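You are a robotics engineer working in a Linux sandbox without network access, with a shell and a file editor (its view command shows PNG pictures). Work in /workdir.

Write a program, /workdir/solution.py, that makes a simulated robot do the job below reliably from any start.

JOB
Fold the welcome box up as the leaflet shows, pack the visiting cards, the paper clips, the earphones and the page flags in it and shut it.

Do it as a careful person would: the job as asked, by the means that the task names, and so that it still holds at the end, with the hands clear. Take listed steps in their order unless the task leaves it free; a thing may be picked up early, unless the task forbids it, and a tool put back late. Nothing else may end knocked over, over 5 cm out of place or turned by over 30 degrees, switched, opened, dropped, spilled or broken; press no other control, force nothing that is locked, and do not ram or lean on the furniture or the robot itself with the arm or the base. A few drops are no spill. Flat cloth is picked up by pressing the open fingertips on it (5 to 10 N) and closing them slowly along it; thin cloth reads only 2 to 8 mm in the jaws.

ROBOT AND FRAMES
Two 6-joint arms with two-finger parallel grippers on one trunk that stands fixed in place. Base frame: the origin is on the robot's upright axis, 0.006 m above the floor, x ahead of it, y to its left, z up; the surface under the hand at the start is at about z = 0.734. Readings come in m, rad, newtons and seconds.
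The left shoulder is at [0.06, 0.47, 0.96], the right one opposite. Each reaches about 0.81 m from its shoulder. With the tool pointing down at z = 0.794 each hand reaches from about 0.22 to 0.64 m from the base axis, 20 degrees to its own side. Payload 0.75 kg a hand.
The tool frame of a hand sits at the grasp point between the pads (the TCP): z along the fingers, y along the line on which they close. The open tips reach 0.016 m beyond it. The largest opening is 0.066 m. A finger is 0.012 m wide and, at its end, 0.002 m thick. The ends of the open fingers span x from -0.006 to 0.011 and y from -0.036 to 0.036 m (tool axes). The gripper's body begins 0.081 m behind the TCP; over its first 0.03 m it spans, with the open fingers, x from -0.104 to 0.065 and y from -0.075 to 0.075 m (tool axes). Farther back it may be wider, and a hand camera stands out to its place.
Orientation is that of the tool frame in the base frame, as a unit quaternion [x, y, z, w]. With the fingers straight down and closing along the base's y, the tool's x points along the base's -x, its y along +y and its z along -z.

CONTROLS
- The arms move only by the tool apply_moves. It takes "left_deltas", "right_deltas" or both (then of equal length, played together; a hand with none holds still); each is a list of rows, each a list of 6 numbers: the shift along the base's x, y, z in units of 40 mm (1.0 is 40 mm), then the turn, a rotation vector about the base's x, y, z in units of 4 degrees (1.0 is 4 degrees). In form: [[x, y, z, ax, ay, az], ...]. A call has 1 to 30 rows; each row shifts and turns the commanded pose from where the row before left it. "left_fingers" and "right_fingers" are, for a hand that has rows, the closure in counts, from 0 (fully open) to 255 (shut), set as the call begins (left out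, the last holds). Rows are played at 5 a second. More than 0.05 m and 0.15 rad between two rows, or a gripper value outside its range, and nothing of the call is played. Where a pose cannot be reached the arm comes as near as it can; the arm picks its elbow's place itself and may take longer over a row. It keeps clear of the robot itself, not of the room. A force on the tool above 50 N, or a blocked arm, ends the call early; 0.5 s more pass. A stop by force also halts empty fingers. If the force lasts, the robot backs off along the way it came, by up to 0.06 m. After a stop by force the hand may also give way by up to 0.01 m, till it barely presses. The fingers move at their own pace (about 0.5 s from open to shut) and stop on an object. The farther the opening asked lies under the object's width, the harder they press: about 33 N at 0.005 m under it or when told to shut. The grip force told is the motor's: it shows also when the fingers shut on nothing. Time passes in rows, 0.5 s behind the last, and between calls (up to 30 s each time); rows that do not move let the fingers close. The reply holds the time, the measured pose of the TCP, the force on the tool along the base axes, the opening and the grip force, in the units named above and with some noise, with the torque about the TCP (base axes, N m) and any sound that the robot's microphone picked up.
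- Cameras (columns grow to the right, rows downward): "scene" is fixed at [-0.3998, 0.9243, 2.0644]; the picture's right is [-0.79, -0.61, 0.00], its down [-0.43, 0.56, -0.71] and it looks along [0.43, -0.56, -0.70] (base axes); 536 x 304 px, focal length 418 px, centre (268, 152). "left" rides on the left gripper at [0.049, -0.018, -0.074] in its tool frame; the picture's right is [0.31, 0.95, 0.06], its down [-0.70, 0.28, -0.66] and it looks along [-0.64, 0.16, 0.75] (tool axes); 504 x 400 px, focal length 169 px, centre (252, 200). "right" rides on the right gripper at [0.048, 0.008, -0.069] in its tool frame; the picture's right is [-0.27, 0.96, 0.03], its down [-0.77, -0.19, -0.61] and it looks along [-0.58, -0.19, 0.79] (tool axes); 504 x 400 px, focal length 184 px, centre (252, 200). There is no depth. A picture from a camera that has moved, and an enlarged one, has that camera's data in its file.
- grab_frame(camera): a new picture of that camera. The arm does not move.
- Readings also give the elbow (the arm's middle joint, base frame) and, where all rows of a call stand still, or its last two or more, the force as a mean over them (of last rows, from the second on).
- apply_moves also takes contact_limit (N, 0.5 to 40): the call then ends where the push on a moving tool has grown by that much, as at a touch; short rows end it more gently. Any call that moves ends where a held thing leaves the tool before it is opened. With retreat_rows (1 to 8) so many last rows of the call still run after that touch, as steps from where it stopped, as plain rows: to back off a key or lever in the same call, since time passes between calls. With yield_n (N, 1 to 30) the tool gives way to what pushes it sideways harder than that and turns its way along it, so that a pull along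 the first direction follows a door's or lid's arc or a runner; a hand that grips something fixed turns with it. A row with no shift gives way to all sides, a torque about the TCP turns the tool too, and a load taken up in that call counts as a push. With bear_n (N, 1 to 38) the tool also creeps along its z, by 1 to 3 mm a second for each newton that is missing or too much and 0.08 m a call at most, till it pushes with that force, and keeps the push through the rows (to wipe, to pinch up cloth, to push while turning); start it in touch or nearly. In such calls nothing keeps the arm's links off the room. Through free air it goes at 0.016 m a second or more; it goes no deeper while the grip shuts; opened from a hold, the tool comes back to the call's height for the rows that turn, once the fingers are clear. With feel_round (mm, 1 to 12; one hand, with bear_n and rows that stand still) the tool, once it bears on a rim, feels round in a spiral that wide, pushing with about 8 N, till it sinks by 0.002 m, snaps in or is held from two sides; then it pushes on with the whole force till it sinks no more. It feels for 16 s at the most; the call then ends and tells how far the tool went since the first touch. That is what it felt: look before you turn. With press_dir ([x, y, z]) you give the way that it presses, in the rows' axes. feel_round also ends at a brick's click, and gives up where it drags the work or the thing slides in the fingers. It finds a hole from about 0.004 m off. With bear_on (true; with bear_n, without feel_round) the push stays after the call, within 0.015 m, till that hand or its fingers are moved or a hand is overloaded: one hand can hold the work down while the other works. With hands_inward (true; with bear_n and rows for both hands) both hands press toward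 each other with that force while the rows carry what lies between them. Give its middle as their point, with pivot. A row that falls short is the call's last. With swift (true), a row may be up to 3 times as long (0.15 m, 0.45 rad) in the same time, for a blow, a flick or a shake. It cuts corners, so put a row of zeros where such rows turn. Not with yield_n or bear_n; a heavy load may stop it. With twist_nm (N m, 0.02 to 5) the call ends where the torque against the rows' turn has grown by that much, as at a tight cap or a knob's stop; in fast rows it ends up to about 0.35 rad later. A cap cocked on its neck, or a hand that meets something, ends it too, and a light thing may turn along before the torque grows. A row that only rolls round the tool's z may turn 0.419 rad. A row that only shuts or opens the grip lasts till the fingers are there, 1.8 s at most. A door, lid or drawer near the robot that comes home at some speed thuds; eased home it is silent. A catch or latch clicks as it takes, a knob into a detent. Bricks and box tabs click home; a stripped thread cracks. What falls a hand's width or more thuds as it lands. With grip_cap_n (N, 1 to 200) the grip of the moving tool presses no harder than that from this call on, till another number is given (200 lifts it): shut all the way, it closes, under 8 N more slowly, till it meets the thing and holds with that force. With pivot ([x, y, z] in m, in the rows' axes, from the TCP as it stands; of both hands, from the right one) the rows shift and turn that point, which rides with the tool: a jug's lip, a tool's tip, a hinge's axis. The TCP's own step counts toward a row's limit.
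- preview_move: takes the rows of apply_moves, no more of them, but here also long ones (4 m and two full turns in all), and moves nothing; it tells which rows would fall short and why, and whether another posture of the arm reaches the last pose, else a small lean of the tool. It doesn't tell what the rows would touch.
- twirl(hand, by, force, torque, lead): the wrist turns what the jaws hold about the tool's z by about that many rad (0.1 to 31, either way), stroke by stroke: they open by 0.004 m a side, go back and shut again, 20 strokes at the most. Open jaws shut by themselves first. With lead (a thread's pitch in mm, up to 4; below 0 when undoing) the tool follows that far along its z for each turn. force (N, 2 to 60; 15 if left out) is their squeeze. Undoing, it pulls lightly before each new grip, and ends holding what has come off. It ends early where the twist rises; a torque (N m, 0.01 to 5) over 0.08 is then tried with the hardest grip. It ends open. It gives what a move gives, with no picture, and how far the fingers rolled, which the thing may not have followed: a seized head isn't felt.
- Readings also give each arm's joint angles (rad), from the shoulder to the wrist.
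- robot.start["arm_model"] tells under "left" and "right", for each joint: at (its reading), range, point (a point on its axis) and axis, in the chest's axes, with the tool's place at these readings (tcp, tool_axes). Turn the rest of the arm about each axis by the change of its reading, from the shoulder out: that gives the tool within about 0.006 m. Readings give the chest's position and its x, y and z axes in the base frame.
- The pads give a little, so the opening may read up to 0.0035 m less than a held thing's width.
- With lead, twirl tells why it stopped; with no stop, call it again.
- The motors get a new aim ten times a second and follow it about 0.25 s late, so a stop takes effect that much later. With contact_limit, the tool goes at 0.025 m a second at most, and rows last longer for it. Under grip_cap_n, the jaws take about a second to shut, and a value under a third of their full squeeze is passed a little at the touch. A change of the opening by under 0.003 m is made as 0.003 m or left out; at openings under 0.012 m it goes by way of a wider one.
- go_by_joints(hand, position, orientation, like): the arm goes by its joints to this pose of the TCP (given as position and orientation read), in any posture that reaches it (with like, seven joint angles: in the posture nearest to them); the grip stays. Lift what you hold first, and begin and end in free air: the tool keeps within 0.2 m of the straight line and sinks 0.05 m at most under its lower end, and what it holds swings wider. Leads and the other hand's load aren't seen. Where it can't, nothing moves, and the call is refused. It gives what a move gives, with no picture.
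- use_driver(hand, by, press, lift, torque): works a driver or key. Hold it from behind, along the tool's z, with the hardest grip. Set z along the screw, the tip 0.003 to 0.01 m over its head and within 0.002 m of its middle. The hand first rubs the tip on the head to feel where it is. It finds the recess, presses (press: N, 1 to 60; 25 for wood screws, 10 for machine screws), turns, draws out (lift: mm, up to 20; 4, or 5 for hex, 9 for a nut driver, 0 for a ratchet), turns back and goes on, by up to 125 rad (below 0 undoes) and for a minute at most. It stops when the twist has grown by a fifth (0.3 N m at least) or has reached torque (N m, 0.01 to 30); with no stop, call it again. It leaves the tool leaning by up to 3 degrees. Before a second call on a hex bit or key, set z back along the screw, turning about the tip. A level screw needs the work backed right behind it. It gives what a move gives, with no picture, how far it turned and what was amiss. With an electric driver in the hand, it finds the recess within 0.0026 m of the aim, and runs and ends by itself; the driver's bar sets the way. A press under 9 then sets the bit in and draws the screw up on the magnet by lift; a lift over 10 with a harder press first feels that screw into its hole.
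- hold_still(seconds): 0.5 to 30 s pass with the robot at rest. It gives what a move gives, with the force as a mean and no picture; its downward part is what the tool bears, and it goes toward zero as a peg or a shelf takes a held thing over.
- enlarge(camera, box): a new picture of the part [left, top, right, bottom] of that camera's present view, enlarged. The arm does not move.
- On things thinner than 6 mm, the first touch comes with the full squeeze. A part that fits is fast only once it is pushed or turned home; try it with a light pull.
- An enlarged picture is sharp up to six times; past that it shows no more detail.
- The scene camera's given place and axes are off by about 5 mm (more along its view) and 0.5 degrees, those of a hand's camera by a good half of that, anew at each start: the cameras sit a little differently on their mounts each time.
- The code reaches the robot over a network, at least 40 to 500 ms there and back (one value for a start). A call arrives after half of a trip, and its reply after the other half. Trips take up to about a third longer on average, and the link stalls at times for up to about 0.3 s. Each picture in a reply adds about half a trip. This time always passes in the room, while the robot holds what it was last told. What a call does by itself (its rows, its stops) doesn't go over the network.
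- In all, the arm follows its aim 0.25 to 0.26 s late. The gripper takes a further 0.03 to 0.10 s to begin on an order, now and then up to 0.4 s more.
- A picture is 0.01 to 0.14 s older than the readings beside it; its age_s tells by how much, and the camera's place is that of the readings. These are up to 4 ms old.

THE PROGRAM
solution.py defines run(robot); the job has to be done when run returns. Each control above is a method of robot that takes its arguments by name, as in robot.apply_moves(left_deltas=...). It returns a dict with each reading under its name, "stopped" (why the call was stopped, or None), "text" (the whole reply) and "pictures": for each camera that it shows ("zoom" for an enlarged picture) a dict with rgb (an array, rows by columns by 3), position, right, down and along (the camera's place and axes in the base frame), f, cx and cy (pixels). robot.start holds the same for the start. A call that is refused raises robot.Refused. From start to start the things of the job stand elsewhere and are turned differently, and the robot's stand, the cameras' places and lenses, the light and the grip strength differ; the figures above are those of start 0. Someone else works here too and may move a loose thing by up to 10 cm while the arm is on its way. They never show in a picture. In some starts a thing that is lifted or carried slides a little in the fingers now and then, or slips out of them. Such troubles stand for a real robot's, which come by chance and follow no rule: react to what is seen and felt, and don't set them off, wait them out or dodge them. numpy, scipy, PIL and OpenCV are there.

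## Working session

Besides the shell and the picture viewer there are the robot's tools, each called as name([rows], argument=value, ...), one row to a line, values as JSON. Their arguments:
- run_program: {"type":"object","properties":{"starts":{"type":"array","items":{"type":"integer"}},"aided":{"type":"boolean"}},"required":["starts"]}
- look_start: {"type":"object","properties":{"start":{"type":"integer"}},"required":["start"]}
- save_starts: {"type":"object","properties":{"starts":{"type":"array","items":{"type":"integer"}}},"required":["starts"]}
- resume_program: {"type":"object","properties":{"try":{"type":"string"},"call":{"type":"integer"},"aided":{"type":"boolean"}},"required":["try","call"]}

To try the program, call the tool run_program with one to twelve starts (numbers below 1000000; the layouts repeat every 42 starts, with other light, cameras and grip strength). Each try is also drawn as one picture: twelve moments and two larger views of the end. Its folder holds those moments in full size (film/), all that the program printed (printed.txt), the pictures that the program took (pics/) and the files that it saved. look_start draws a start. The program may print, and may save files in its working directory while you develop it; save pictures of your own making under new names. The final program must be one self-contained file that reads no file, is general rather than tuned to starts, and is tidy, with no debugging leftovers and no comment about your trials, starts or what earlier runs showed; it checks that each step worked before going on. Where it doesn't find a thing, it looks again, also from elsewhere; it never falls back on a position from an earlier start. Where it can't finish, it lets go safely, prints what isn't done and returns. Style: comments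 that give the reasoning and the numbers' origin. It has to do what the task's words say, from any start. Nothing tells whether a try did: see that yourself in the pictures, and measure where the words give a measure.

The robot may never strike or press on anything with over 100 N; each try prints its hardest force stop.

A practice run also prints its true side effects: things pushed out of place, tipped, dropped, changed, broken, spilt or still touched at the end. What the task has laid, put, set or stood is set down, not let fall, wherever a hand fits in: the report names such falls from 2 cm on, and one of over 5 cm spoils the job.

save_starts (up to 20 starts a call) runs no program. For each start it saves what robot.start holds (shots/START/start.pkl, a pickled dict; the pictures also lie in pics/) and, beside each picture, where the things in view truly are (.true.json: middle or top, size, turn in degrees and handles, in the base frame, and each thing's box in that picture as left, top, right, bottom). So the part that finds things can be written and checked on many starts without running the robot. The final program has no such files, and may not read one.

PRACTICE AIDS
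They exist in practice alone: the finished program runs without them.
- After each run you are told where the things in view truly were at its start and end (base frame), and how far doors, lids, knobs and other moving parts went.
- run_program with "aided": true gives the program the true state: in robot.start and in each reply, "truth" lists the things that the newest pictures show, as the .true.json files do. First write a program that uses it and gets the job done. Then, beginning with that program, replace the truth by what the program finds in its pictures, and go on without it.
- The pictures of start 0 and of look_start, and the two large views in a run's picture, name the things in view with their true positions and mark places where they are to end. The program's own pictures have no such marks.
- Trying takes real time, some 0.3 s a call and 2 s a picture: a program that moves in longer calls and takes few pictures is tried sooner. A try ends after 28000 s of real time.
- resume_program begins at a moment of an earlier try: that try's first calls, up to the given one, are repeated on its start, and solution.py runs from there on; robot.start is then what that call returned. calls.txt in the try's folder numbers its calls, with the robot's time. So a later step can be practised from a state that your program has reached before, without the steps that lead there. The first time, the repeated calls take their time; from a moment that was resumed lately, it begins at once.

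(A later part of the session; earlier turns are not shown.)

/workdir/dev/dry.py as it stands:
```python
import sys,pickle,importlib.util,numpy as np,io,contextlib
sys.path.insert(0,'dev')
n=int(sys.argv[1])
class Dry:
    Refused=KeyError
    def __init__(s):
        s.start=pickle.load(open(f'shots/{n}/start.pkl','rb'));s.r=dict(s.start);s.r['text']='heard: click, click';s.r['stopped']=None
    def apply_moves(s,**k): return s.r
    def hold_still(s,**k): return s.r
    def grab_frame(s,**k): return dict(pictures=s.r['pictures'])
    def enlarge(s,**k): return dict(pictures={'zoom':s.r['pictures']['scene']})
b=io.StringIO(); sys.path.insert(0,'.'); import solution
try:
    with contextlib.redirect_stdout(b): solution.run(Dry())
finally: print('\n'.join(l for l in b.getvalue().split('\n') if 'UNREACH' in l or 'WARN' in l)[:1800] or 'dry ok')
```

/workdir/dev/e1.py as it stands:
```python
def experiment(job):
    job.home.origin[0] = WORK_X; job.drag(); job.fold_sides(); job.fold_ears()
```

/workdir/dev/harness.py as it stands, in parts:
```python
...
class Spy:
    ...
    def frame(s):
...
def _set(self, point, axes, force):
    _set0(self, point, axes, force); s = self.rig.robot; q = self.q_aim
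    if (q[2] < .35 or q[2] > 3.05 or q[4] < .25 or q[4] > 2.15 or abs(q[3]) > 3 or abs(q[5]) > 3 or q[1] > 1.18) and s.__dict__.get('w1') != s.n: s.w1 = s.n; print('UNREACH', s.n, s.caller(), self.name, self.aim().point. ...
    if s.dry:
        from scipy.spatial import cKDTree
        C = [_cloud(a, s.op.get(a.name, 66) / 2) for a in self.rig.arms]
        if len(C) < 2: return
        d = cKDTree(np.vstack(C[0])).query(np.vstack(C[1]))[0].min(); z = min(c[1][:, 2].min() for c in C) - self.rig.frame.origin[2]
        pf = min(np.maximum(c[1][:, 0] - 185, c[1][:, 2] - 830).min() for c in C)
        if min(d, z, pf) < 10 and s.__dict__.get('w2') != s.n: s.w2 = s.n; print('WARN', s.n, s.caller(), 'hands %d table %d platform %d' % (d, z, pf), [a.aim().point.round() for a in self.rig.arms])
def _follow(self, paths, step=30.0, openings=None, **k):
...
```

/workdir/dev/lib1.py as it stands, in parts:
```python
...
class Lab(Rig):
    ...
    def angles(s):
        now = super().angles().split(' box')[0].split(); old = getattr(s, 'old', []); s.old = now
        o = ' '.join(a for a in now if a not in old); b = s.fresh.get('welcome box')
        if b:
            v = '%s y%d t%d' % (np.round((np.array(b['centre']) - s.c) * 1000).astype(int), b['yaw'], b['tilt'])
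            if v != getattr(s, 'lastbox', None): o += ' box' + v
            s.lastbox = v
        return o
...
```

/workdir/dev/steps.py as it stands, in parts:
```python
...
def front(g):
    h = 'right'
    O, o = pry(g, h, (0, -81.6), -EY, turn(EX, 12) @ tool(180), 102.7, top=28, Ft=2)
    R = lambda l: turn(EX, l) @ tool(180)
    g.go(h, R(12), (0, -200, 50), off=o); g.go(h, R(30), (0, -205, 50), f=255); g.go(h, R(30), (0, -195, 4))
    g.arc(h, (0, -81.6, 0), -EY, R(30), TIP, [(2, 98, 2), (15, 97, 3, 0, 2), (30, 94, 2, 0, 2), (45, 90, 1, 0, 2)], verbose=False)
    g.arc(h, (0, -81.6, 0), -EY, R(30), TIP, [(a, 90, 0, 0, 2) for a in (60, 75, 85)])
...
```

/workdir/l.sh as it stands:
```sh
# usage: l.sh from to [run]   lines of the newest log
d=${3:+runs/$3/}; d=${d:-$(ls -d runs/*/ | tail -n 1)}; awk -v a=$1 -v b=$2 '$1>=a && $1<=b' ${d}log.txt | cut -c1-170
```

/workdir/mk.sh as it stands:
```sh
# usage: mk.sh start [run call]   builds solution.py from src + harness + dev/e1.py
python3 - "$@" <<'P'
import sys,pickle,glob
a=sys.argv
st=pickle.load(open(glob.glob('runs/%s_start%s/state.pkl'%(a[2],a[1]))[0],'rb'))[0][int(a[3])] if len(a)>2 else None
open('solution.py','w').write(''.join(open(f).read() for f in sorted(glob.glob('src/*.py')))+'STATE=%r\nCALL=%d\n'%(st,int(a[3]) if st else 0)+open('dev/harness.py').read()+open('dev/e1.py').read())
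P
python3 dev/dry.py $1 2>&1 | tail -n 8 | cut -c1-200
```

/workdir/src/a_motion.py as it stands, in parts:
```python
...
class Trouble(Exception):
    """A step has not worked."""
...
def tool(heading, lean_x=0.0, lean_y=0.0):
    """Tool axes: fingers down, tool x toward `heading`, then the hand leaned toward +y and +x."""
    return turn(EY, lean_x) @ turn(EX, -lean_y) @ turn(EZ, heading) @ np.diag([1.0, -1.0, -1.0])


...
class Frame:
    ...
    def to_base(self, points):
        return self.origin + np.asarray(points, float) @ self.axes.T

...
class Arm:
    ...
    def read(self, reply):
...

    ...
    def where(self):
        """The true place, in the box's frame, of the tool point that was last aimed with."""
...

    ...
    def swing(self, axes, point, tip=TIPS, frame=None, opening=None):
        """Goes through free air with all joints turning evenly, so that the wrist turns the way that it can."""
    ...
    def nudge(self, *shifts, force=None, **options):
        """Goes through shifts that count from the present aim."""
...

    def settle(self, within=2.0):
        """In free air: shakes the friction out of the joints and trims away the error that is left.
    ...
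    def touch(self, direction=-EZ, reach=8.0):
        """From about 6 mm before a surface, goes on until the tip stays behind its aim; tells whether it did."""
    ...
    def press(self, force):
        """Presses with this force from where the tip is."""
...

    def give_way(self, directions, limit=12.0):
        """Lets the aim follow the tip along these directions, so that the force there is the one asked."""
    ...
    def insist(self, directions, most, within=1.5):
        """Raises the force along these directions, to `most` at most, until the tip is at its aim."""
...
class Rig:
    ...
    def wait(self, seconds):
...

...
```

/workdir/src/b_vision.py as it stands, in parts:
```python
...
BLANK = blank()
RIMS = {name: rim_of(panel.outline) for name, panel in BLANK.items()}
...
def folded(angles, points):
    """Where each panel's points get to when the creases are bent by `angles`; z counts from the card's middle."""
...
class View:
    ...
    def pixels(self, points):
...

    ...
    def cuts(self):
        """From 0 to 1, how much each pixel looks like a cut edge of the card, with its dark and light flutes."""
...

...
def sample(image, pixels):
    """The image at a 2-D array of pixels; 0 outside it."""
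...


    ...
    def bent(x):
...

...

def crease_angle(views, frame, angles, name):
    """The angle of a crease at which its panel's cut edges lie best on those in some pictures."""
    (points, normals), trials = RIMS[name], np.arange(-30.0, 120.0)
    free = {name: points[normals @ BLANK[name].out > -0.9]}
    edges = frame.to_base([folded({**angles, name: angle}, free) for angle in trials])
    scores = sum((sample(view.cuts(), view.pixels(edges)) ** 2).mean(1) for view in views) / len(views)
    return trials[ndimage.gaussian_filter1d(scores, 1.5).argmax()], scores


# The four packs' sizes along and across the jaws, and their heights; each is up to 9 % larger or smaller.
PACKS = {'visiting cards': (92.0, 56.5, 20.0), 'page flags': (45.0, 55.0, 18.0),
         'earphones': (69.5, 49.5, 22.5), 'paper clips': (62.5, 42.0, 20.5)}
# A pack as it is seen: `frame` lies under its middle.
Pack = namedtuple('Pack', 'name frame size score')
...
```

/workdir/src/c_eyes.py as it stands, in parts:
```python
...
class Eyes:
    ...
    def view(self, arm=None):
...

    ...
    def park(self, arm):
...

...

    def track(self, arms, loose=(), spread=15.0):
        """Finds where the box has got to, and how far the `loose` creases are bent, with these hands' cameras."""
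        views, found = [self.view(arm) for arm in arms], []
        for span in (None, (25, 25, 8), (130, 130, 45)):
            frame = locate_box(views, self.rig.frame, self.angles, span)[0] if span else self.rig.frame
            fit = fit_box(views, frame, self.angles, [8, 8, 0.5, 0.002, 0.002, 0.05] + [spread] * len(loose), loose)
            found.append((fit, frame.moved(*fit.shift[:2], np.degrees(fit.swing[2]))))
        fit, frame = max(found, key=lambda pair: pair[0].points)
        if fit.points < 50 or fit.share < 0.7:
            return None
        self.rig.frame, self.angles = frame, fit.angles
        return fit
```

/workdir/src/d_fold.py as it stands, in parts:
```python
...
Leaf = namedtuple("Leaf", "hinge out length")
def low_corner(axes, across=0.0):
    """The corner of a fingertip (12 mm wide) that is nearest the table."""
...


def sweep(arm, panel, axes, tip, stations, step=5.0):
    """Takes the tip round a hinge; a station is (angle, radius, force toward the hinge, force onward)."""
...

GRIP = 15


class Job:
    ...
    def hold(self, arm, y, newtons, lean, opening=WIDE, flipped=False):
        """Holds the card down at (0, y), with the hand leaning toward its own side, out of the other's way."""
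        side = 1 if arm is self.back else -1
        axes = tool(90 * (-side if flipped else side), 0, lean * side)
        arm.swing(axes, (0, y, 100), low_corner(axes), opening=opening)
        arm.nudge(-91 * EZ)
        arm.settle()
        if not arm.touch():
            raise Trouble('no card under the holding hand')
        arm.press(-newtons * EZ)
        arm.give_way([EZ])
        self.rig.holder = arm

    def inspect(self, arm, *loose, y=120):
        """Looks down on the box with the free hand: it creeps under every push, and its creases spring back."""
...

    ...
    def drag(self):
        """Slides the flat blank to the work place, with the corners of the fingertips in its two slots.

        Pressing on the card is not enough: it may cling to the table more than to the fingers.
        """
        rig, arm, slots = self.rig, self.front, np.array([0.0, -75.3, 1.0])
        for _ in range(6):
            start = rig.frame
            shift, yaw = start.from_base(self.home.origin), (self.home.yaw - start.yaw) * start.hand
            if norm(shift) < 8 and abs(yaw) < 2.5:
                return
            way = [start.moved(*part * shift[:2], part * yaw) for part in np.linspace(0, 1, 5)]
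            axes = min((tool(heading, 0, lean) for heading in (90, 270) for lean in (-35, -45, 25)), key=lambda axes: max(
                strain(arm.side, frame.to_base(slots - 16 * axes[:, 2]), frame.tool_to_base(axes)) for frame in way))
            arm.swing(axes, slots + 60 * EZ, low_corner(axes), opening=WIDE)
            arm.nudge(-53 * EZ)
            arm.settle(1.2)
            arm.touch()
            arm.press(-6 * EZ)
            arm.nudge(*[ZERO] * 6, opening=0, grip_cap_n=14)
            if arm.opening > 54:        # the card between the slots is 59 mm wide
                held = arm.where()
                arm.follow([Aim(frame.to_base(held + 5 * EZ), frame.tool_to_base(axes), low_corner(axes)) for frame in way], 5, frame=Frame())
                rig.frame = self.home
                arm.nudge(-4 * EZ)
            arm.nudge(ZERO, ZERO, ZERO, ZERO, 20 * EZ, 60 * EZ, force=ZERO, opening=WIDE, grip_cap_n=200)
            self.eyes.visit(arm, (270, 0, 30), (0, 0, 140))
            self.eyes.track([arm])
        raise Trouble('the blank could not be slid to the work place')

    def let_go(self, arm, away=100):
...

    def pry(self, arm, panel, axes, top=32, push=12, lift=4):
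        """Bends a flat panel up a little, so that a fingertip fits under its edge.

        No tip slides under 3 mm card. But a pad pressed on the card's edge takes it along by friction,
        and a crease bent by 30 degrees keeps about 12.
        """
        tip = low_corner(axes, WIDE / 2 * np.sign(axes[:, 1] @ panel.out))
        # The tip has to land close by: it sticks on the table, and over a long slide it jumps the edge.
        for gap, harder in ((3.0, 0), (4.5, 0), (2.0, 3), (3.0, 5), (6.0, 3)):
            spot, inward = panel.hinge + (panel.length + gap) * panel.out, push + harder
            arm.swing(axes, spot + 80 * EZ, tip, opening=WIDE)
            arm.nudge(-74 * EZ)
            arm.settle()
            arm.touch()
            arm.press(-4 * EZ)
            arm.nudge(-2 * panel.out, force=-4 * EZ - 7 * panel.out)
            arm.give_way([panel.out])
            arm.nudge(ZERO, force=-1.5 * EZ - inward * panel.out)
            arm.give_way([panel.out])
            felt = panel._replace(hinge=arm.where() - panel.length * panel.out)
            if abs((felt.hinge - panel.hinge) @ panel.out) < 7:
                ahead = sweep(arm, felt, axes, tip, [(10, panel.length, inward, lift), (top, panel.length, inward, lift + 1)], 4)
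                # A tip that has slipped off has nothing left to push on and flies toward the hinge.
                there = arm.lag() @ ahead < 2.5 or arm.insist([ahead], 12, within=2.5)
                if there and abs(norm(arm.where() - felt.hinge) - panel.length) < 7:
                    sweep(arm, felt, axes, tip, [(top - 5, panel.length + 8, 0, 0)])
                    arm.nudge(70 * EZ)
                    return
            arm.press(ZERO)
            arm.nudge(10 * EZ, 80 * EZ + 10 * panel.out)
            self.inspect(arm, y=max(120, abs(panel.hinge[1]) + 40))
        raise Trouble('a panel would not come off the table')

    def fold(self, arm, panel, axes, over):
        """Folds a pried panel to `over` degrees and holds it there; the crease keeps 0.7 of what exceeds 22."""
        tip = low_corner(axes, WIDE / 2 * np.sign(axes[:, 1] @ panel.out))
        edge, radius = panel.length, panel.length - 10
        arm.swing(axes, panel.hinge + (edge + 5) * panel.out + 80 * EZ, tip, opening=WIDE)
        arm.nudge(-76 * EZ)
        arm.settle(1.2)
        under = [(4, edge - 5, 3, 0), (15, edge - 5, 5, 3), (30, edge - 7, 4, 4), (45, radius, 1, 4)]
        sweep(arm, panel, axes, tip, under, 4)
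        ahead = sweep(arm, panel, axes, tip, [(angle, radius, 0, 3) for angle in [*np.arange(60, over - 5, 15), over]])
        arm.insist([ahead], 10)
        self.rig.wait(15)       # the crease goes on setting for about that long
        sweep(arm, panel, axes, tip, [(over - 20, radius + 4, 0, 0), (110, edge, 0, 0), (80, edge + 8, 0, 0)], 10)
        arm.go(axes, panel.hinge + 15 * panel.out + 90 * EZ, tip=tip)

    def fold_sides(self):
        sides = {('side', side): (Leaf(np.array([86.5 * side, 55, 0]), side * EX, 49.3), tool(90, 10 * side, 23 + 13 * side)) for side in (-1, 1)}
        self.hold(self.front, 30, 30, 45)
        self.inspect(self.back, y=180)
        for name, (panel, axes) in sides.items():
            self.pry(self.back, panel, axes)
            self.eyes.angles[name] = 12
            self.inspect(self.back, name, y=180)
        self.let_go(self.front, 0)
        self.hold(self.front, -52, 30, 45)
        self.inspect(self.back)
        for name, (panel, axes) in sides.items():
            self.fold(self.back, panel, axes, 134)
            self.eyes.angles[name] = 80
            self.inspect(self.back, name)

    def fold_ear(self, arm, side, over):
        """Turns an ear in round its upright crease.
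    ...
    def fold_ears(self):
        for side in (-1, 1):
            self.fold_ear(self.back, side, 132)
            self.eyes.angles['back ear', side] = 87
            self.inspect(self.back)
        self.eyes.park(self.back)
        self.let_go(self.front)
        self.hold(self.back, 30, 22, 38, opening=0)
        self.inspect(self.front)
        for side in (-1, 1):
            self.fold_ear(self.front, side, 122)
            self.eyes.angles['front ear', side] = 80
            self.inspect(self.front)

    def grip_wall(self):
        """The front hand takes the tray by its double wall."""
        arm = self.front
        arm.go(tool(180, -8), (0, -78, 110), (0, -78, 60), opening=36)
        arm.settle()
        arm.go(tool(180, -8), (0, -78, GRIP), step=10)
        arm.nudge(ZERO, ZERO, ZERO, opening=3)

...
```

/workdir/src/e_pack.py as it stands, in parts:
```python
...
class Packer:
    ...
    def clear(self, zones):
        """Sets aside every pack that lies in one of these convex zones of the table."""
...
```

```bash
cd /workdir && python3 - <<'P'
s=open('src/b_vision.py').read()
a=s.index('def crease_angle(');b=s.index("# The four packs' sizes")
s=s[:a]+'''def crease_angle(views, frame, angles, name):
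    """The angle of a crease at which the cut edges of all that hangs on it lie best on those in some pictures."""
    hanging, trials = [name], np.arange(-30.0, 120.0)
    for other, panel in BLANK.items():
        if panel.parent in hanging:
            hanging.append(other)
    free = {panel: RIMS[panel][0][RIMS[panel][1] @ BLANK[panel].out > -0.9] for panel in hanging}
    edges = np.array([folded({**angles, name: angle}, free) for angle in trials])
    scores = sum((sample(view.cuts(), view.pixels(frame.to_base(edges))) ** 2).mean(1) for view in views) * (edges[..., 2].min(1) > -2)
    return trials[ndimage.gaussian_filter1d(scores, 1.5).argmax()], scores


'''+s[b:]
open('src/b_vision.py','w').write(s)
s=open('src/c_eyes.py').read()
s=s.replace('''    def track(self, arms, loose=(), spread=15.0):
        """Finds where the box has got to, and how far the `loose` creases are bent, with these hands' cameras."""
        views, found = [self.view(arm) for arm in arms], []
''','''    def track(self, views, loose=(), spread=15.0):
        """Finds where the box has got to, and how far the `loose` creases are bent."""
        found = []
''')
open('src/c_eyes.py','w').write(s)
s=open('src/d_fold.py').read()
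s=s.replace('self.eyes.track([arm])','self.eyes.track([self.eyes.view(arm)])')
s=s.replace('''        side = 1 if arm is self.back else -1
        arm.swing(tool(180, 0, 14 * side), (-15, y * side, 170), opening=WIDE)
        self.eyes.track([arm], loose)
''','''        end, views = 1 if arm is self.back else -1, []
        for x in (-45, 30):
            arm.swing(tool(180, 0, 14 * end), (x, y * end, 170), opening=WIDE)
            views.append(self.eyes.view(arm))
        self.eyes.track(views, loose)
''')
s=s.replace('''            arm.touch()
            arm.press(-4 * EZ)
            arm.nudge(-2 * panel.out, force=-4 * EZ - 7 * panel.out)
''','''            # The blank may overhang the table, and then there is nothing to rest the tip on.
            rest = -4 * EZ if arm.touch(reach=4) else ZERO
            arm.go(axes, spot + max(arm.where()[2], -1.0) * EZ, tip=tip, force=rest)
            arm.nudge(-2 * panel.out, force=rest - 7 * panel.out)
''').replace("arm.nudge(ZERO, force=-1.5 * EZ - inward * panel.out)","arm.nudge(ZERO, force=rest / 2 - inward * panel.out)")
s=s.replace("        arm.insist([ahead], 10)\n","        arm.insist([ahead], 6, within=3)\n").replace("self.fold(self.back, panel, axes, 134)","self.fold(self.back, panel, axes, 132)")
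s=s.replace("self.fold_ear(self.back, side, 132)","self.fold_ear(self.back, side, 125)").replace("self.fold_ear(self.front, side, 122)","self.fold_ear(self.front, side, 125)")
s=s.replace('''    def grip_wall(self):''','''    def raise_front_wall(self):
        arm, wall, axes = self.front, Leaf(np.array([0.0, -81.6, 0.0]), -EY, 102.7), tool(180, 0, -30)
        self.pry(arm, wall, tool(180, 0, -12), top=32, push=8, lift=2)
        arm.go(axes, (0, -205, 50), (0, -195, 3), opening=0)
        arm.settle(1.2)
        sweep(arm, wall, axes, TIPS, [(2, 98, 2, 0), (15, 97, 3, 2), (30, 94, 2, 2), (45, 90, 1, 2)] + [(angle, 90, 0, 2) for angle in (60, 75, 85)])
        sweep(arm, wall, axes, TIPS, [(angle, 90, 0, 0) for angle in (70, 55, 40, 30)], 10)
        self.let_go(self.back, 40)
        self.pin_ears()
        sweep(arm, wall, axes, TIPS, [(angle, 90, 0, 1) for angle in (45, 60, 75, 85)])

    def pin_ears(self):
        """Lays one finger on each back ear and draws the ears together: that holds both sides upright and the box down."""
        arm, axes, flank = self.back, tool(90, 0, 60), (22.4, 0, -29)
        arm.swing(axes, (0, 84, 110), flank, opening=WIDE)
        arm.nudge(-44 * EZ)
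        arm.settle()
        arm.go(axes, (0, 84, 48), tip=flank, force=(0, -2, -8), step=3)
        arm.give_way([EZ])
        for opening in range(60, 20, -6):
            arm.go(axes, (0, 51 + opening / 2, arm.where()[2] - 2), tip=flank, force=(0, -2, -8), step=3, opening=opening)
        self.rig.holder = arm

    def roll_inner_wall(self):
        arm = self.front

        def along(angle):
            return np.array([0, -cos(angle), sin(angle)])

        for wall, top, inner, lean in ((86, 35, 10, 30), (86, 55, 15, 28), (86, 75, 15, 24), (86, 90, 20, 20), (86, 92, 38, 14), (86, 92, 53, 8), (86, 92, 64, 5)):
            ridge = np.array([0, -81.6, 1.5]) + 49.3 * along(wall)
            ahead = along(wall + top + inner + 90)
            point = ridge + 6.5 * along(wall + top) + 36 * along(wall + top + inner) - 2 * ahead
            opening = (point[1] - ridge[1] + 2.5) / cos(lean)
            arm.go(tool(180, 0, -lean), point, tip=(3, opening / 2, 16), force=3 * ahead * [1, ahead[1] > 0, 1], step=4, opening=opening)
            arm.insist([EX, EY, EZ], 10, within=2.5)

    def latch(self):
        arm, rig = self.front, self.rig
        self.back.force = -14 * EZ

        def tilt(angle, y, down, **options):
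            arm.go(tool(180, 0, -angle), *[(0, y, min(arm.where()[2], 13))] * 3, force=-down * EZ, **options)

        for _ in range(5):
            arm.go(tool(180, 0, -4), (0, -73, min(22, arm.where()[2])), force=-12 * EZ, step=3, opening=23)
            for down in range(16, 28, 2):
                if arm.where()[2] < 13:
                    break
                arm.go(tool(180, 0, -4), (0, -73, arm.where()[2] - 2), force=-down * EZ, step=3)
            tilt(-2, -74, 4)
            tilt(-2, -76, 4, opening=0)
            for angle in (2, 5, 8):
                tilt(angle, -77, 4)
                if arm.opening < 9.5:
                    break
            rig.sounds.clear()
            for angle, down in ((3, 10), (0, 10), (-4, 10), (-8, 10), (-8, 25)):
                tilt(angle, -78, down)
            tilt(0, -78, 10, opening=10)
            if rig.sounds.count('click') >= 2:
                break
        tilt(0, -78, 0, opening=23)
        tilt(0, -78, 0, opening=40)

    def grip_wall(self):''')
open('src/d_fold.py','w').write(s)
open('dev/e1.py','w').write('''def experiment(job):
    job.inspect(job.front, ('side', 1), ('side', -1)); job.raise_front_wall(); job.roll_inner_wall(); job.latch()
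''')
P
sh mk.sh 14 057 277
```

```text
WARN 315 experiment.roll_inner_wall hands 63 table 9 platform 135 [array([ 0., 63., 34.]), array([  0., -59.,  22.])]
WARN 316 experiment.latch hands 64 table 9 platform 135 [array([ 0., 63., 34.]), array([  1., -74.,  19.])]
WARN 317 experiment.latch hands 63 table 9 platform 135 [array([ 0., 63., 34.]), array([ -0., -73.,  19.])]
WARN 318 experiment.latch hands 61 table 9 platform 135 [array([ 0., 63., 34.]), array([ -0., -73.,  16.])]
WARN 319 experiment.latch hands 60 table 9 platform 135 [array([ 0., 63., 34.]), array([ -0., -73.,  14.])]
WARN 320 experiment.latch hands 59 table 9 platform 135 [array([ 0., 63., 34.]), array([ -0., -73.,  12.])]
WARN 321 latch.tilt hands 57 table 9 platform 135 [array([ 0., 63., 34.]), array([ -0., -73.,  12.])]
WARN 322 latch.tilt hands 49 table 9 platform 135 [array([ 0., 63., 34.]), array([  0.,
```

resume_program(try="057_start14", call=277, aided=true)

```text
start 14: the program ran to its end; ended at 804 s after 126 calls; force stops 0; side effects: welcome is still touched; welcome right back ear is still touched; picture: runs/058_start14/film.png
truly, at the start (base frame, m): welcome box middle [0.467, -0.094, 0.733], turned 6.0 degrees; visiting cards middle [0.56, 0.254, 0.741], turned 11.0 degrees; welcome box inside top [0.467, -0.092, 0.735], turned 6.0 degrees; paper clips middle [0.581, -0.438, 0.742], turned 133.0 degrees; earphones middle [0.361, 0.302, 0.744], turned -68.0 degrees; page flags middle [0.589, -0.322, 0.74], turned 60.0 degrees; welcome box left lid wing middle [0.343, 0.104, 0.733], turned to 0.0 degrees (shut 90.0, open 0.0); welcome box lid middle [0.444, 0.112, 0.733], turned to 0.0 degrees (shut 90.0, open 0.0); welcome box left back ear middle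 [0.345, -0.001, 0.733], turned to 0.0 degrees (shut 90.0, open 0.0); welcome box lid flap middle [0.433, 0.208, 0.733], turned to 0.0 degrees (shut 90.0, open 0.0); welcome box back wall middle [0.455, 0.011, 0.733], turned to -0.0 degrees (shut 90.0, open 0.0); welcome box left front ear middle [0.368, -0.213, 0.733], turned to -0.0 degrees (shut 90.0, open 0.0); welcome box inner wall middle [0.485, -0.255, 0.733], turned to 0.0 degrees (shut 90.0, open 0.0); welcome box wall top middle [0.481, -0.227, 0.733], turned to -0.0 degrees (shut 90.0, open 0.0); welcome box front wall middle [0.478, -0.2, 0.733], turned to -0.0 degrees (shut 90.0, open 0.0); welcome box right lid wing middle [0.544, 0.126, 0.733], turned to 0.0 degrees (shut 90.0, open 0.0)
truly, at the end (base frame, m): welcome box middle [0.401, 0.001, 0.733], turned 2.0 degrees; visiting cards middle [0.541, 0.373, 0.741], turned 90.0 degrees; welcome box inside top [0.401, 0.003, 0.735], turned 2.0 degrees; earphones middle [0.398, 0.411, 0.744], turned 1.0 degrees; welcome box front wall middle [0.405, -0.081, 0.758], turned to 89.6 degrees (shut 90.0, open 0.0); welcome box inner wall middle [0.404, -0.073, 0.76], turned to 101.9 degrees (shut 90.0, open 0.0); welcome box wall top middle [0.404, -0.077, 0.783], turned to 77.1 degrees (shut 90.0, open 0.0); welcome box back wall middle [0.396, 0.107, 0.733], turned to 0.0 degrees (shut 90.0, open 0.0); welcome box right back ear middle [0.457, 0.091, 0.757], turned to 70.2 degrees (shut 90.0, open 0.0); welcome box left back ear middle [0.336, 0.086, 0.758], turned to 69.7 degrees (shut 90.0, open 0.0); welcome box left side middle [0.314, -0.003, 0.758], turned to 88.6 degrees (shut 90.0, open 0.0); welcome box right side middle [0.487, 0.005, 0.758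], turned to 91.6 degrees (shut 90.0, open 0.0); welcome box lid middle [0.392, 0.208, 0.733], turned to -0.0 degrees (shut 90.0, open 0.0); welcome box left lid wing middle [0.291, 0.207, 0.733], turned to 0.0 degrees (shut 90.0, open 0.0); welcome box right lid wing middle [0.493, 0.216, 0.733], turned to 0.0 degrees (shut 90.0, open 0.0); welcome box lid flap middle [0.388, 0.305, 0.733], turned to 0.0 degrees (shut 90.0, open 0.0)
truly, parts that move: welcome box left lid wing turns from 90 (shut) to 0 (open) degrees: 0 at the start, 0 to 0 on the way, 0 at the end; welcome box lid turns from 90 (shut) to 0 (open) degrees: 0 at the start, 0 to 0 on the way, -0 at the end; welcome box left back ear turns from 90 (shut) to 0 (open) degrees: 0 at the start, -5.5 to 140.9 on the way, 69.7 at the end; welcome box lid flap turns from 90 (shut) to 0 (open) degrees: 0 at the start, 0 to 0 on the way, 0 at the end; welcome box back wall turns from 90 (shut) to 0 (open) degrees: -0 at the start, -0.1 to 0.8 on the way, 0 at the end; welcome box left front ear turns from 90 (shut) to 0 (open) degrees: -0 at the start, -32.5 to 126.6 on the way, 89.6 at the end; welcome box inner wall turns from 90 (shut) to 0 (open) degrees: 0 at the start, -1.5 to 110.4 on the way, 101.9 at the end; welcome box wall top turns from 90 (shut) to 0 (open) degrees: -0 at the start, -0 to 91.9 on the way, 77.1 at the end
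```

```bash
cd /workdir; sh l.sh 278 400 | grep -v "settle\|grab_frame\|inspect L\|inspect R" | sed 's/experiment.//; s/raise_front_wall/rfw/; s/roll_inner_wall/roll/'
```

```text
281 TRACK 288 0.88 err -1,-1,0.2 RS=77 LS=77
282 rfw.pry R 0,-188,80.6 e0,-1,1 F-7,-4,2 w66.0  
283 rfw.pry R 0,-189,7.7 e0,-1,2 F-2,0,-2  
285 pry.touch R -2,-190,-0.3 e-2,-2,3 F8,7,-10  
286 rfw.pry R -2,-190,-0.3 e-2,-2,-0 f0,0,-4 F-4,-2,1  
287 rfw.pry R -3,-184,0.0 e-3,2,0 f0,7,-4 F6,12,-8  
288 pry.give_way R -3,-184,-0.0 e-3,0,0 f0,7,-4 F8,12,-8  
289 rfw.pry R -3,-184,-0.0 e-3,0,0 f0,8,-2 F7,12,-7  
290 rfw.pry R -9,-149,58.7 e-6,19,4 f0,8,-2 F0,1,4 WT4 IW-2 
291 pry.press R -9,-149,59.4 e0,0,1 F5,5,-0  
292 rfw.pry R -9,-158,139.3 e1,0,1 F0,1,4  
296 TRACK 294 0.91 err -1,-1,0.3 
297 rfw.pry R 1,-189,80.5 e1,0,0 F-6,-6,1 w66.0  
298 rfw.pry R 0,-189,7.7 e0,-1,2 F-1,-2,-2  
300 pry.touch R -1,-190,-0.1 e-1,-2,3 F5,4,-9  
301 rfw.pry R -1,-191,-0.0 e-1,-2,0 f0,0,-4 F-2,-2,1  
302 rfw.pry R -3,-183,0.1 e-3,4,0 f0,7,-4 F6,10,-6  
303 pry.give_way R -3,-183,-0.0 e-3,0,0 f0,7,-4 F10,14,-10  
304 rfw.pry R -3,-183,0.1 e-3,0,0 f0,8,-2 F9,14,-8  
305 rfw.pry R -3,-159,55.6 e0,8,1 f0,8,-2 F0,5,4 FW17 WT25 IW14 
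306 rfw.pry R -2,-178,51.4 e1,0,1 F-7,-5,3 FW2 WT8 
307 rfw.pry R -2,-179,120.6 e1,-1,0 F0,0,3  
308 rfw R -1,-196,3.7 e-1,-1,1 F4,3,-4 w0.0  
313 rfw R -1,-107,86.0 e-1,-17,-4 f0,2,0 F6,7,-1 LS74 RS74 LF79 RF80 FW61 WT23 IW8 
314 rfw R -1,-90,88.8 e-1,-1,-1 f0,2,0 F5,7,-2 LS73 RS73 LF83 RF83 FW72 
315 rfw R -2,-160,43.9 e-2,0,-1 F-2,-1,-3 LF75 RF76 FW33 WT12 IW1 
316 rfw.let_go L 3,70,113.4 e1,1,1 F-6,6,4  
317 rfw.pin_ears L 1,85,111.0 e1,1,1 F-2,0,-2 w66.0  
318 rfw.pin_ears L 1,85,66.4 e1,1,0 F5,-3,-3  
320 rfw.pin_ears L 1,83,49.9 e1,-1,2 f0,-2,-8 F4,-3,-12 LS75 LB87 RB86 
321 pin_ears.give_way L 0,84,49.7 e0,0,-0 f0,-2,-8 F-4,2,-1 LB86 RB84 
322 rfw.pin_ears L 0,80,48.3 e0,-1,1 f0,-2,-8 F3,-3,-11 w59.7 LS76 RS74 LB89 RB88 
323 rfw.pin_ears L -1,76,46.4 e-1,-2,0 f0,-2,-8 F3,-3,-10 w53.0 LS78 RS77 LB92 RB91 
324 rfw.pin_ears L -1,74,44.3 e-1,-1,-0 f0,-2,-8 F2,-4,-10 w47.3 LS80 RS79 LB95 RB92 
325 rfw.pin_ears L 0,71,41.8 e0,-1,-0 f0,-2,-8 F3,-4,-9 w41.5 LS83 RS81 LB98 RB95 FW32 
326 rfw.pin_ears L -1,67,40.3 e-1,-2,0 f0,-2,-8 F2,-3,-11 w36.2 LS84 RS83 LB101 RB98 FW31 IW2 
327 rfw.pin_ears L -2,64,38.6 e-2,-2,0 f0,-2,-8 F4,-3,-11 w30.0 RS84 LB104 RB100 FW29 WT14 
328 rfw.pin_ears L -2,60,37.0 e-2,-3,0 f0,-2,-8 F4,-3,-11 w24.0 LS85 RS82 LF76 LB107 RB83 IW3 
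329 rfw R 0,-93,87.5 e0,-3,-2 f0,1,0 F5,6,-1 LS92 RS77 LF89 RF83 LB108 RB79 FW69 WT19 IW5 BW1 box-2,7,1 tilt1 
330 roll R -2,-62,81.2 e-2,-2,-3 f0,2,-2 F5,6,-3 w32.0 RS76 LF90 RF92 LB109 FW90 box-1,10,1 
331 roll.insist R -1,-59,82.2 e-1,0,-2 f0,3,-0 F5,6,-1 RF93 LB110 box-1,11,1 
332 roll.insist R -1,-59,83.4 e-1,1,-1 f0,2,2 F6,6,-0 LB111 BW1 box-1,11,1 tilt1 
333 roll R 1,-48,73.3 e1,0,2 f0,1,-3 F5,6,-7 w45.0 RS77 RF97 LB113 FW91 WT34 IW13 box-1,14,2 
334 roll R 0,-40,61.7 e0,3,4 f0,0,-3 F3,4,-8 w49.5 LS90 RS81 RF101 LB111 FW89 WT61 IW12 box-1,15,2 
335 roll.insist R 1,-40,59.8 e1,3,2 f0,0,-6 F0,-1,-8 LS87 RS82 LF89 LB106 FW88 WT66 
336 roll.insist R 0,-41,58.3 e0,2,1 f0,-1,-7 F-1,-2,-7 RS83 RF100 LB105 FW87 WT70 
337 roll R 0,-39,50.8 e0,5,8 f0,0,-3 F5,4,-11 w47.3 LS88 RS88 LF95 RF102 LB103 FW88 WT81 IW15 
338 roll.insist R 0,-38,49.9 e0,5,7 f1,0,-6 F3,2,-11 RS89 LF96 RF103 IW16 
339 roll.insist R 0,-39,48.0 e0,5,5 f1,0,-9 F0,-1,-12 RS90 LF95 RF102 WT82 IW20 
340 roll.insist R 0,-41,42.8 e0,2,-0 f1,-1,-10 F-1,-2,-9 LS90 RS89 LF91 RF89 LB102 FW87 WT88 IW28 box-2,16,3 
341 roll R 0,-45,36.3 e0,3,5 f0,0,-2 F4,6,-7 w40.8 LS89 LF89 LB90 WT90 IW41 box-3,13,3 
342 roll.insist R 0,-46,33.3 e0,2,2 f1,0,-5 F3,2,-8 RF90 LB84 FW88 IW48 
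343 roll.insist R -1,-46,30.9 e-1,2,-0 f1,0,-6 F4,2,-6 RF89 WT89 IW52 
344 roll R -2,-52,25.6 e-2,2,1 f0,0,-2 F5,5,-5 w34.0 LB74 RB72 WT87 IW54 box-4,2,3 
345 roll.insist R -2,-53,24.5 e-2,2,0 f1,0,-3 F5,4,-6 IW55 
346 roll.insist R -2,-53,23.2 e-2,2,-1 f2,0,-4 F7,4,-6 LF90 RF90 WT88 IW56 
347 roll.insist R -2,-53,22.9 e-2,1,-1 f2,-1,-3 F5,4,-4  
348 roll.insist R -2,-54,22.9 e-2,0,-1 f2,-2,-1 F6,4,-4  box-4,1,3 
349 roll R -1,-59,20.4 e-1,1,0 f0,0,-1 F5,5,-6 w26.5 LB72 RB70 WT89 IW62 box-3,-1,3 
350 latch R -2,-74,14.7 e-2,-1,-6 f0,0,-12 F1,2,-7 w21.7 RS90 LB71 RB69 FW89 WT92 IW69 box-3,0,3 
351 latch R -2,-73,9.9 e-2,0,-3 f0,0,-16 F-3,-4,-16 RS91 
352 latch.tilt R -2,-73,10.0 e-2,1,0 f0,0,-4 F6,7,-7 RS92 LB70 WT89 IW72 
353 latch.tilt R -2,-74,10.3 e-2,2,0 f0,0,-4 F-7,-11,2 w21.5 WT85 IW78 
354 latch.tilt R -2,-77,10.1 e-2,0,-0 f0,0,-4 F-4,-7,2 WT73 IW98 box-3,0,2 
355 latch.tilt R -2,-79,10.0 e-2,-2,-0 f0,0,-4 F-4,-6,-0 FW90 WT70 IW110 
356 latch.tilt R -2,-79,9.8 e-2,-1,-0 f0,0,-10 F2,2,-14 WT71 
357 latch.tilt R -2,-79,9.2 e-2,-1,-1 f0,0,-10 F5,6,-13 WT72 IW108 
358 latch.tilt R -2,-80,9.2 e-2,-2,-0 f0,0,-10 F6,9,-15 WT74 IW107 
359 latch.tilt R -2,-80,8.6 e-2,-2,-1 f0,0,-10 F9,12,-16 WT75 IW106 
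360 latch.tilt R -2,-80,8.5 e-2,-2,-0 f0,0,-25 F9,14,-31 IW105 
361 latch.tilt R -3,-80,2.6 e-3,-2,-6 f0,0,-10 F-4,-4,-1 w11.0 WT76 IW104 
362 latch R -3,-82,2.0 e-3,-9,-1 f0,0,-12 F-1,0,-12 w22.0 IW103 
363 latch.tilt R -3,-81,3.3 e-3,-7,1 f0,0,-4 F12,15,-14  
364 latch.tilt R -3,-79,2.9 e-3,-3,-0 f0,0,-4 F-2,-2,-3 w8.5 IW104 
365 latch.tilt R -3,-79,2.9 e-3,-2,-0 f0,0,-4 F-6,-7,-1  
366 latch.tilt R -3,-79,2.9 e-3,-1,-0 f0,0,-10 F-5,-7,-5 IW105 
367 latch.tilt R -3,-79,2.6 e-3,-1,-0 f0,0,-10 F6,7,-16 WT77 IW104 
368 latch.tilt R -2,-80,3.1 e-2,-2,0 f0,0,-10 F8,10,-17 WT76 
369 latch.tilt R -2,-80,3.2 e-2,-2,0 f0,0,-10 F10,13,-16 FW91 
370 latch.tilt R -2,-80,3.0 e-2,-2,-0 f0,0,-25 F9,15,-27  box-3,1,2 
371 latch.tilt R -2,-79,2.7 e-2,-1,-0 f0,0,-10 F-4,-6,-5 w10.5 FW90 WT77 
372 latch R -2,-82,1.7 e-2,-9,-1 f0,0,-12 F-2,0,-11 w22.5 RB70 IW102 
373 latch.tilt R -1,-81,3.5 e-1,-7,2 f0,0,-4 F12,14,-15  
374 latch.tilt R -1,-79,2.9 e-1,-3,-1 f0,0,-4 F-5,-7,-1 w8.3 WT76 IW104 
375 latch.tilt R -1,-79,2.9 e-1,-2,-0 f0,0,-4 F-6,-7,0 IW105 
376 latch.tilt R -1,-78,2.9 e-1,0,-0 f0,0,-10 F-6,-7,-6 WT75 
377 latch.tilt R -1,-79,2.5 e-1,-1,-0 f0,0,-10 F5,5,-14 WT76 IW104 
378 latch.tilt R -1,-79,2.9 e-1,-1,0 f0,0,-10 F6,8,-15  box-2,0,2 
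379 latch.tilt R -1,-80,3.0 e-1,-2,0 f0,0,-10 F9,14,-16 FW91 
380 latch.tilt R -1,-80,3.0 e-1,-2,0 f0,0,-25 F5,10,-28 FW90 
381 latch.tilt R 0,-79,2.4 e0,-1,-1 f0,0,-10 F-7,-8,-4 w10.7  
382 latch R -1,-82,2.0 e-1,-9,-0 f0,0,-12 F-3,-1,-12 w22.0 IW102 
383 latch.tilt R 0,-82,3.3 e0,-8,1 f0,0,-4 F10,14,-14  
384 latch.tilt R 0,-79,3.0 e0,-3,-0 f0,0,-4 F-5,-7,-1 w8.3 IW104 
385 latch.tilt R -1,-78,3.0 e-1,-1,-0 f0,0,-4 F-8,-9,-0 IW105 
386 latch.tilt R -1,-78,3.0 e-1,0,-0 f0,0,-10 F-9,-10,-3 WT75 
387 latch.tilt R -1,-79,2.7 e-1,-1,-0 f0,0,-10 F5,5,-13 WT76 IW104 
388 latch.tilt R 0,-79,2.9 e0,-1,0 f0,0,-10 F6,8,-15 IW105 
389 latch.tilt R 0,-80,3.0 e0,-2,0 f0,0,-10 F8,11,-16  
390 latch.tilt R 0,-80,2.9 e0,-2,-0 f0,0,-25 F6,10,-28 IW104 
391 latch.tilt R 0,-79,2.6 e0,-1,-0 f0,0,-10 F-6,-8,-4 w10.7  
392 latch R -1,-82,2.1 e-1,-9,-1 f0,0,-12 F-2,-1,-10 w22.0 IW103 
393 latch.tilt R 0,-82,3.1 e0,-8,1 f0,0,-4 F10,13,-13  
394 latch.tilt R 0,-79,2.9 e0,-3,-0 f0,0,-4 F-5,-5,-2 w8.3 IW104 box-2,0,1 
395 latch.tilt R 0,-78,3.2 e0,-1,0 f0,0,-4 F-6,-7,-1 WT75 IW105 
396 latch.tilt R 0,-78,3.2 e0,0,-0 f0,0,-10 F-8,-9,-3  
397 latch.tilt R 0,-79,2.9 e0,-1,-0 f0,0,-10 F3,5,-13 WT76 IW104 
398 latch.tilt R 0,-79,2.9 e0,-1,0 f0,0,-10 F5,7,-14 IW105 
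399 latch.tilt R 0,-79,3.1 e0,-1,0 f0,0,-10 F10,13,-15 FW91 IW104 
400 latch.tilt R 0,-79,3.0 e0,-1,-0 f0,0,-25 F0,4,-27 FW90 IW105 
```

```bash
cd /workdir
python3 - <<'P'
s=open('src/d_fold.py').read()
a=s.index('    def raise_front_wall(');b=s.index('    def grip_wall(')
s=s[:a]+'''    def raise_front_wall(self):
        arm, wall, axes = self.front, Leaf(np.array([0.0, -81.6, 0.0]), -EY, 102.7), tool(180, 0, -30)
        self.pry(arm, wall, tool(180, 0, -12), top=32, push=10, lift=2, sag=14)
        self.let_go(self.back, 40)
        self.inspect(arm, ('side', 1), ('side', -1), 'wall top')
        self.pin_ears()
        wall = wall._replace(hinge=wall.hinge + PINCH_X * EX)
        arm.swing(axes, (PINCH_X, -205, 50), opening=0)
        arm.go(axes, (PINCH_X, -195, 3))
        arm.settle(1.5)
        sweep(arm, wall, axes, TIPS, [(2, 98, 2, 0), (15, 97, 3, 2), (30, 94, 2, 2), (45, 90, 1, 2)] + [(angle, 90, 0, 2) for angle in (60, 75, 85)])
        for opening in (60, 54, 48, 42, 38):
            self.back.go(self.back.aim().axes, (0, 70 + opening / 5, self.back.where()[2] - 2), tip=self.back.aim().tip, force=(0, -2, -15), step=3, opening=opening)

    def pin_ears(self):
        """Lays one finger on each back ear and draws the ears together: that holds both sides upright and the box down."""
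        arm, axes, flank = self.back, tool(90, 0, 58), (22.4, 0, -29)
        arm.swing(axes, (0, 84, 110), flank, opening=WIDE)
        arm.nudge(-44 * EZ)
        arm.settle()
        arm.go(axes, (0, 84, 48), tip=flank, force=(0, -2, -8), step=3)
        arm.give_way([EZ])
        self.rig.holder = arm

    def roll_inner_wall(self):
        arm = self.front

        def along(angle):
            return np.array([0, -cos(angle), sin(angle)])

        for wall, top, inner, lean in ((86, 35, 10, 30), (86, 55, 15, 28), (86, 75, 15, 24), (86, 90, 20, 20), (86, 92, 38, 14), (86, 92, 53, 8), (86, 92, 64, 5)):
            ridge = np.array([PINCH_X, -81.6, 1.5]) + 49.3 * along(wall)
            ahead = along(wall + top + inner + 90)
            point = ridge + 6.5 * along(wall + top) + 36 * along(wall + top + inner) - 2 * ahead
            opening = (point[1] - ridge[1] + 2.5) / cos(lean)
            arm.go(tool(180, 0, -lean), point, tip=(3, opening / 2, 16), force=3 * ahead * [1, ahead[1] > 0, 1], step=4, opening=opening)
            arm.insist([EY, EZ], 12, within=3)

    def pinch_walls(self):
        arm = self.front

        def tilt(angle, y, down, **options):
            arm.go(tool(180, 0, -angle), *[(PINCH_X, y, min(arm.where()[2], 13))] * 4, force=-down * EZ, **options)

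        for _ in range(4):
            for down in range(10, 28, 3):
                arm.go(tool(180, 0, -4), (PINCH_X, -73, np.clip(arm.where()[2] - 2, 10, 22)), force=-down * EZ, step=3, opening=23)
                if arm.where()[2] < 14:
                    break
            tilt(-2, -74, 4)
            tilt(-2, -76, 4, opening=0)
            for angle in (2, 5, 8, 2):
                tilt(angle, -78, 4)
                if arm.opening < 9.5:
                    return tilt(0, -78.5, 8)
        raise Trouble('the tabs did not get over their slots')

    def press_tabs(self):
        arm, axes = self.back, tool(90, 0, 42)
        self.let_go(arm, 0)
        arm.swing(axes, (-62, -76, 90), low_corner(axes), opening=0)
        arm.nudge(-30 * EZ)
        arm.settle(1.2)
        arm.touch()
        for force in (12, 24, 32):
            arm.press(-force * EZ)
            self.front.nudge(*[ZERO] * 5, opening=0, grip_cap_n=8)
        self.front.nudge(*[ZERO] * 5, force=ZERO, opening=30, grip_cap_n=200)
        self.rig.wait(8)
        self.front.nudge(100 * EZ)
        self.let_go(arm, 150)

'''+s[b:]
s=s.replace("GRIP = 15\n","GRIP, PINCH_X = 15, 38.0\n").replace("push=12, lift=4):","push=12, lift=4, sag=7):").replace("- panel.length) < 7:","- panel.length) < sag:")
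open('src/d_fold.py','w').write(s)
open('dev/e1.py','w').write('''def experiment(job):
    job.inspect(job.front, ('side', 1), ('side', -1)); job.raise_front_wall(); job.roll_inner_wall(); job.pinch_walls(); job.press_tabs()
    job.eyes.angles.update({n: 90 for n in ('front wall', 'wall top', 'inner wall', ('side', 1), ('side', -1), ('front ear', 1), ('front ear', -1))})
    job.eyes.park(job.back); job.inspect(job.front, y=60)
''')
h=open('dev/harness.py').read()
h=h.replace("if min(d, z, pf) < 10 and","if min(d, z + 5, pf) < 10 and")
open('dev/harness.py','w').write(h)
P
cat > l.sh <<'E'
# usage: l.sh from to [run]   lines of the newest log (without settling and looking)
d=${3:+runs/$3/}; d=${d:-$(ls -d runs/*/ | tail -n 1)}; awk -v a=$1 -v b=$2 '$1>=a && $1<=b' ${d}log.txt | grep -v "settle\|grab_frame\|inspect L\|inspect R\|park.visit" | sed 's/experiment\.//; s/^\([0-9]*\) [a-z_]*\./\1 /; s/  */ /g' | cut -c1-170
E
sh mk.sh 14 057 277
```

```text
WARN 331 experiment.press_tabs hands 4 table 71 platform 80 [array([-62., -76.,  54.]), array([ 38., -78.,  12.])]
WARN 332 press_tabs.press hands 4 table 71 platform 80 [array([-62., -76.,  54.]), array([ 38., -78.,  12.])]
WARN 333 experiment.press_tabs hands 4 table 71 platform 80 [array([-62., -76.,  54.]), array([ 38., -78.,  12.])]
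WARN 334 press_tabs.press hands 4 table 71 platform 80 [array([-62., -76.,  54.]), array([ 38., -78.,  12.])]
WARN 335 experiment.press_tabs hands 4 table 71 platform 80 [array([-62., -76.,  54.]), array([ 38., -78.,  12.])]
WARN 336 experiment.press_tabs hands 4 table 71 platform 80 [array([-62., -76.,  54.]), array([ 38., -78.,  12.])]
WARN 338 experiment.press_tabs hands 4 table 71 platform 80 [array([-62., -76.,  54.]), array([ 38., -78.,  37.])]
WARN 339 press_tabs.let_go hands 7 table 71 platform 80 [array([-62., -76.,  54.]), array([ 38., -78., 112.])]
```

```bash
cd /workdir && sed -i 's/arm, axes = self.back, tool(90, 0, 42)/arm, axes = self.back, tool(90, -10, 44)/' src/d_fold.py && sh mk.sh 14 057 277
```

```text
WARN 326 experiment.press_tabs hands 8 table 93 platform 87 [array([-46., -45.,  93.]), array([ 38., -78.,  12.])]
```

resume_program(try="057_start14", call=277, aided=true)

```text
start 14: the program ran to its end; ended at 779 s after 101 calls; force stops 0; side effects: none; picture: runs/059_start14/film.png
truly, at the start (base frame, m): welcome box middle [0.467, -0.094, 0.733], turned 6.0 degrees; visiting cards middle [0.56, 0.254, 0.741], turned 11.0 degrees; welcome box inside top [0.467, -0.092, 0.735], turned 6.0 degrees; paper clips middle [0.581, -0.438, 0.742], turned 133.0 degrees; earphones middle [0.361, 0.302, 0.744], turned -68.0 degrees; page flags middle [0.589, -0.322, 0.74], turned 60.0 degrees; welcome box left lid wing middle [0.343, 0.104, 0.733], turned to 0.0 degrees (shut 90.0, open 0.0); welcome box lid middle [0.444, 0.112, 0.733], turned to 0.0 degrees (shut 90.0, open 0.0); welcome box left back ear middle [0.345, -0.001, 0.733], turned to 0.0 degrees (shut 90.0, open 0.0); welcome box lid flap middle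 [0.433, 0.208, 0.733], turned to 0.0 degrees (shut 90.0, open 0.0); welcome box back wall middle [0.455, 0.011, 0.733], turned to -0.0 degrees (shut 90.0, open 0.0); welcome box left front ear middle [0.368, -0.213, 0.733], turned to -0.0 degrees (shut 90.0, open 0.0); welcome box inner wall middle [0.485, -0.255, 0.733], turned to 0.0 degrees (shut 90.0, open 0.0); welcome box wall top middle [0.481, -0.227, 0.733], turned to -0.0 degrees (shut 90.0, open 0.0); welcome box front wall middle [0.478, -0.2, 0.733], turned to -0.0 degrees (shut 90.0, open 0.0); welcome box right lid wing middle [0.544, 0.126, 0.733], turned to 0.0 degrees (shut 90.0, open 0.0)
truly, at the end (base frame, m): welcome box middle [0.404, 0.007, 0.733], turned 1.0 degrees; visiting cards middle [0.541, 0.373, 0.741], turned 90.0 degrees; welcome box inside top [0.404, 0.008, 0.735], turned 1.0 degrees; paper clips middle [0.581, -0.438, 0.742], turned 133.0 degrees; earphones middle [0.398, 0.411, 0.744], turned 1.0 degrees; page flags middle [0.589, -0.322, 0.74], turned 60.0 degrees; welcome box wall top middle [0.405, -0.072, 0.783], turned to 80.0 degrees (shut 90.0, open 0.0); welcome box inner wall middle [0.405, -0.068, 0.759], turned to 99.0 degrees (shut 90.0, open 0.0); welcome box front wall middle [0.405, -0.075, 0.758], turned to 89.5 degrees (shut 90.0, open 0.0); welcome box right side middle [0.491, 0.008, 0.758], turned to 90.4 degrees (shut 90.0, open 0.0); welcome box left front ear middle [0.349, -0.073, 0.757], turned to 89.6 degrees (shut 90.0, open 0.0); welcome box left side middle [0.318, 0.005, 0.758], turned to 91.5 degrees (shut 90.0, open 0.0); welcome box right back ear middle [0.462, 0.089, 0.757], turned to 82.8 degrees (shut 90.0, open 0.0); welcome box left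 back ear middle [0.345, 0.087, 0.757], turned to 83.9 degrees (shut 90.0, open 0.0); fuse carrier middle [0.357, 0.516, 0.753], turned -108.0 degrees; welcome box lid flap middle [0.4, 0.31, 0.733], turned to 0.0 degrees (shut 90.0, open 0.0)
truly, parts that move: welcome box left lid wing turns from 90 (shut) to 0 (open) degrees: 0 at the start, 0 to 0 on the way, 0 at the end; welcome box lid turns from 90 (shut) to 0 (open) degrees: 0 at the start, 0 to 0 on the way, -0 at the end; welcome box left back ear turns from 90 (shut) to 0 (open) degrees: 0 at the start, 0 to 99 on the way, 83.9 at the end; welcome box lid flap turns from 90 (shut) to 0 (open) degrees: 0 at the start, 0 to 0 on the way, 0 at the end; welcome box back wall turns from 90 (shut) to 0 (open) degrees: -0 at the start, -0 to 4.4 on the way, -0 at the end; welcome box left front ear turns from 90 (shut) to 0 (open) degrees: -0 at the start, -0 to 90.8 on the way, 89.6 at the end; welcome box inner wall turns from 90 (shut) to 0 (open) degrees: 0 at the start, -1.5 to 110.7 on the way, 99 at the end; welcome box wall top turns from 90 (shut) to 0 (open) degrees: -0 at the start, -0 to 98.6 on the way, 80 at the end
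```

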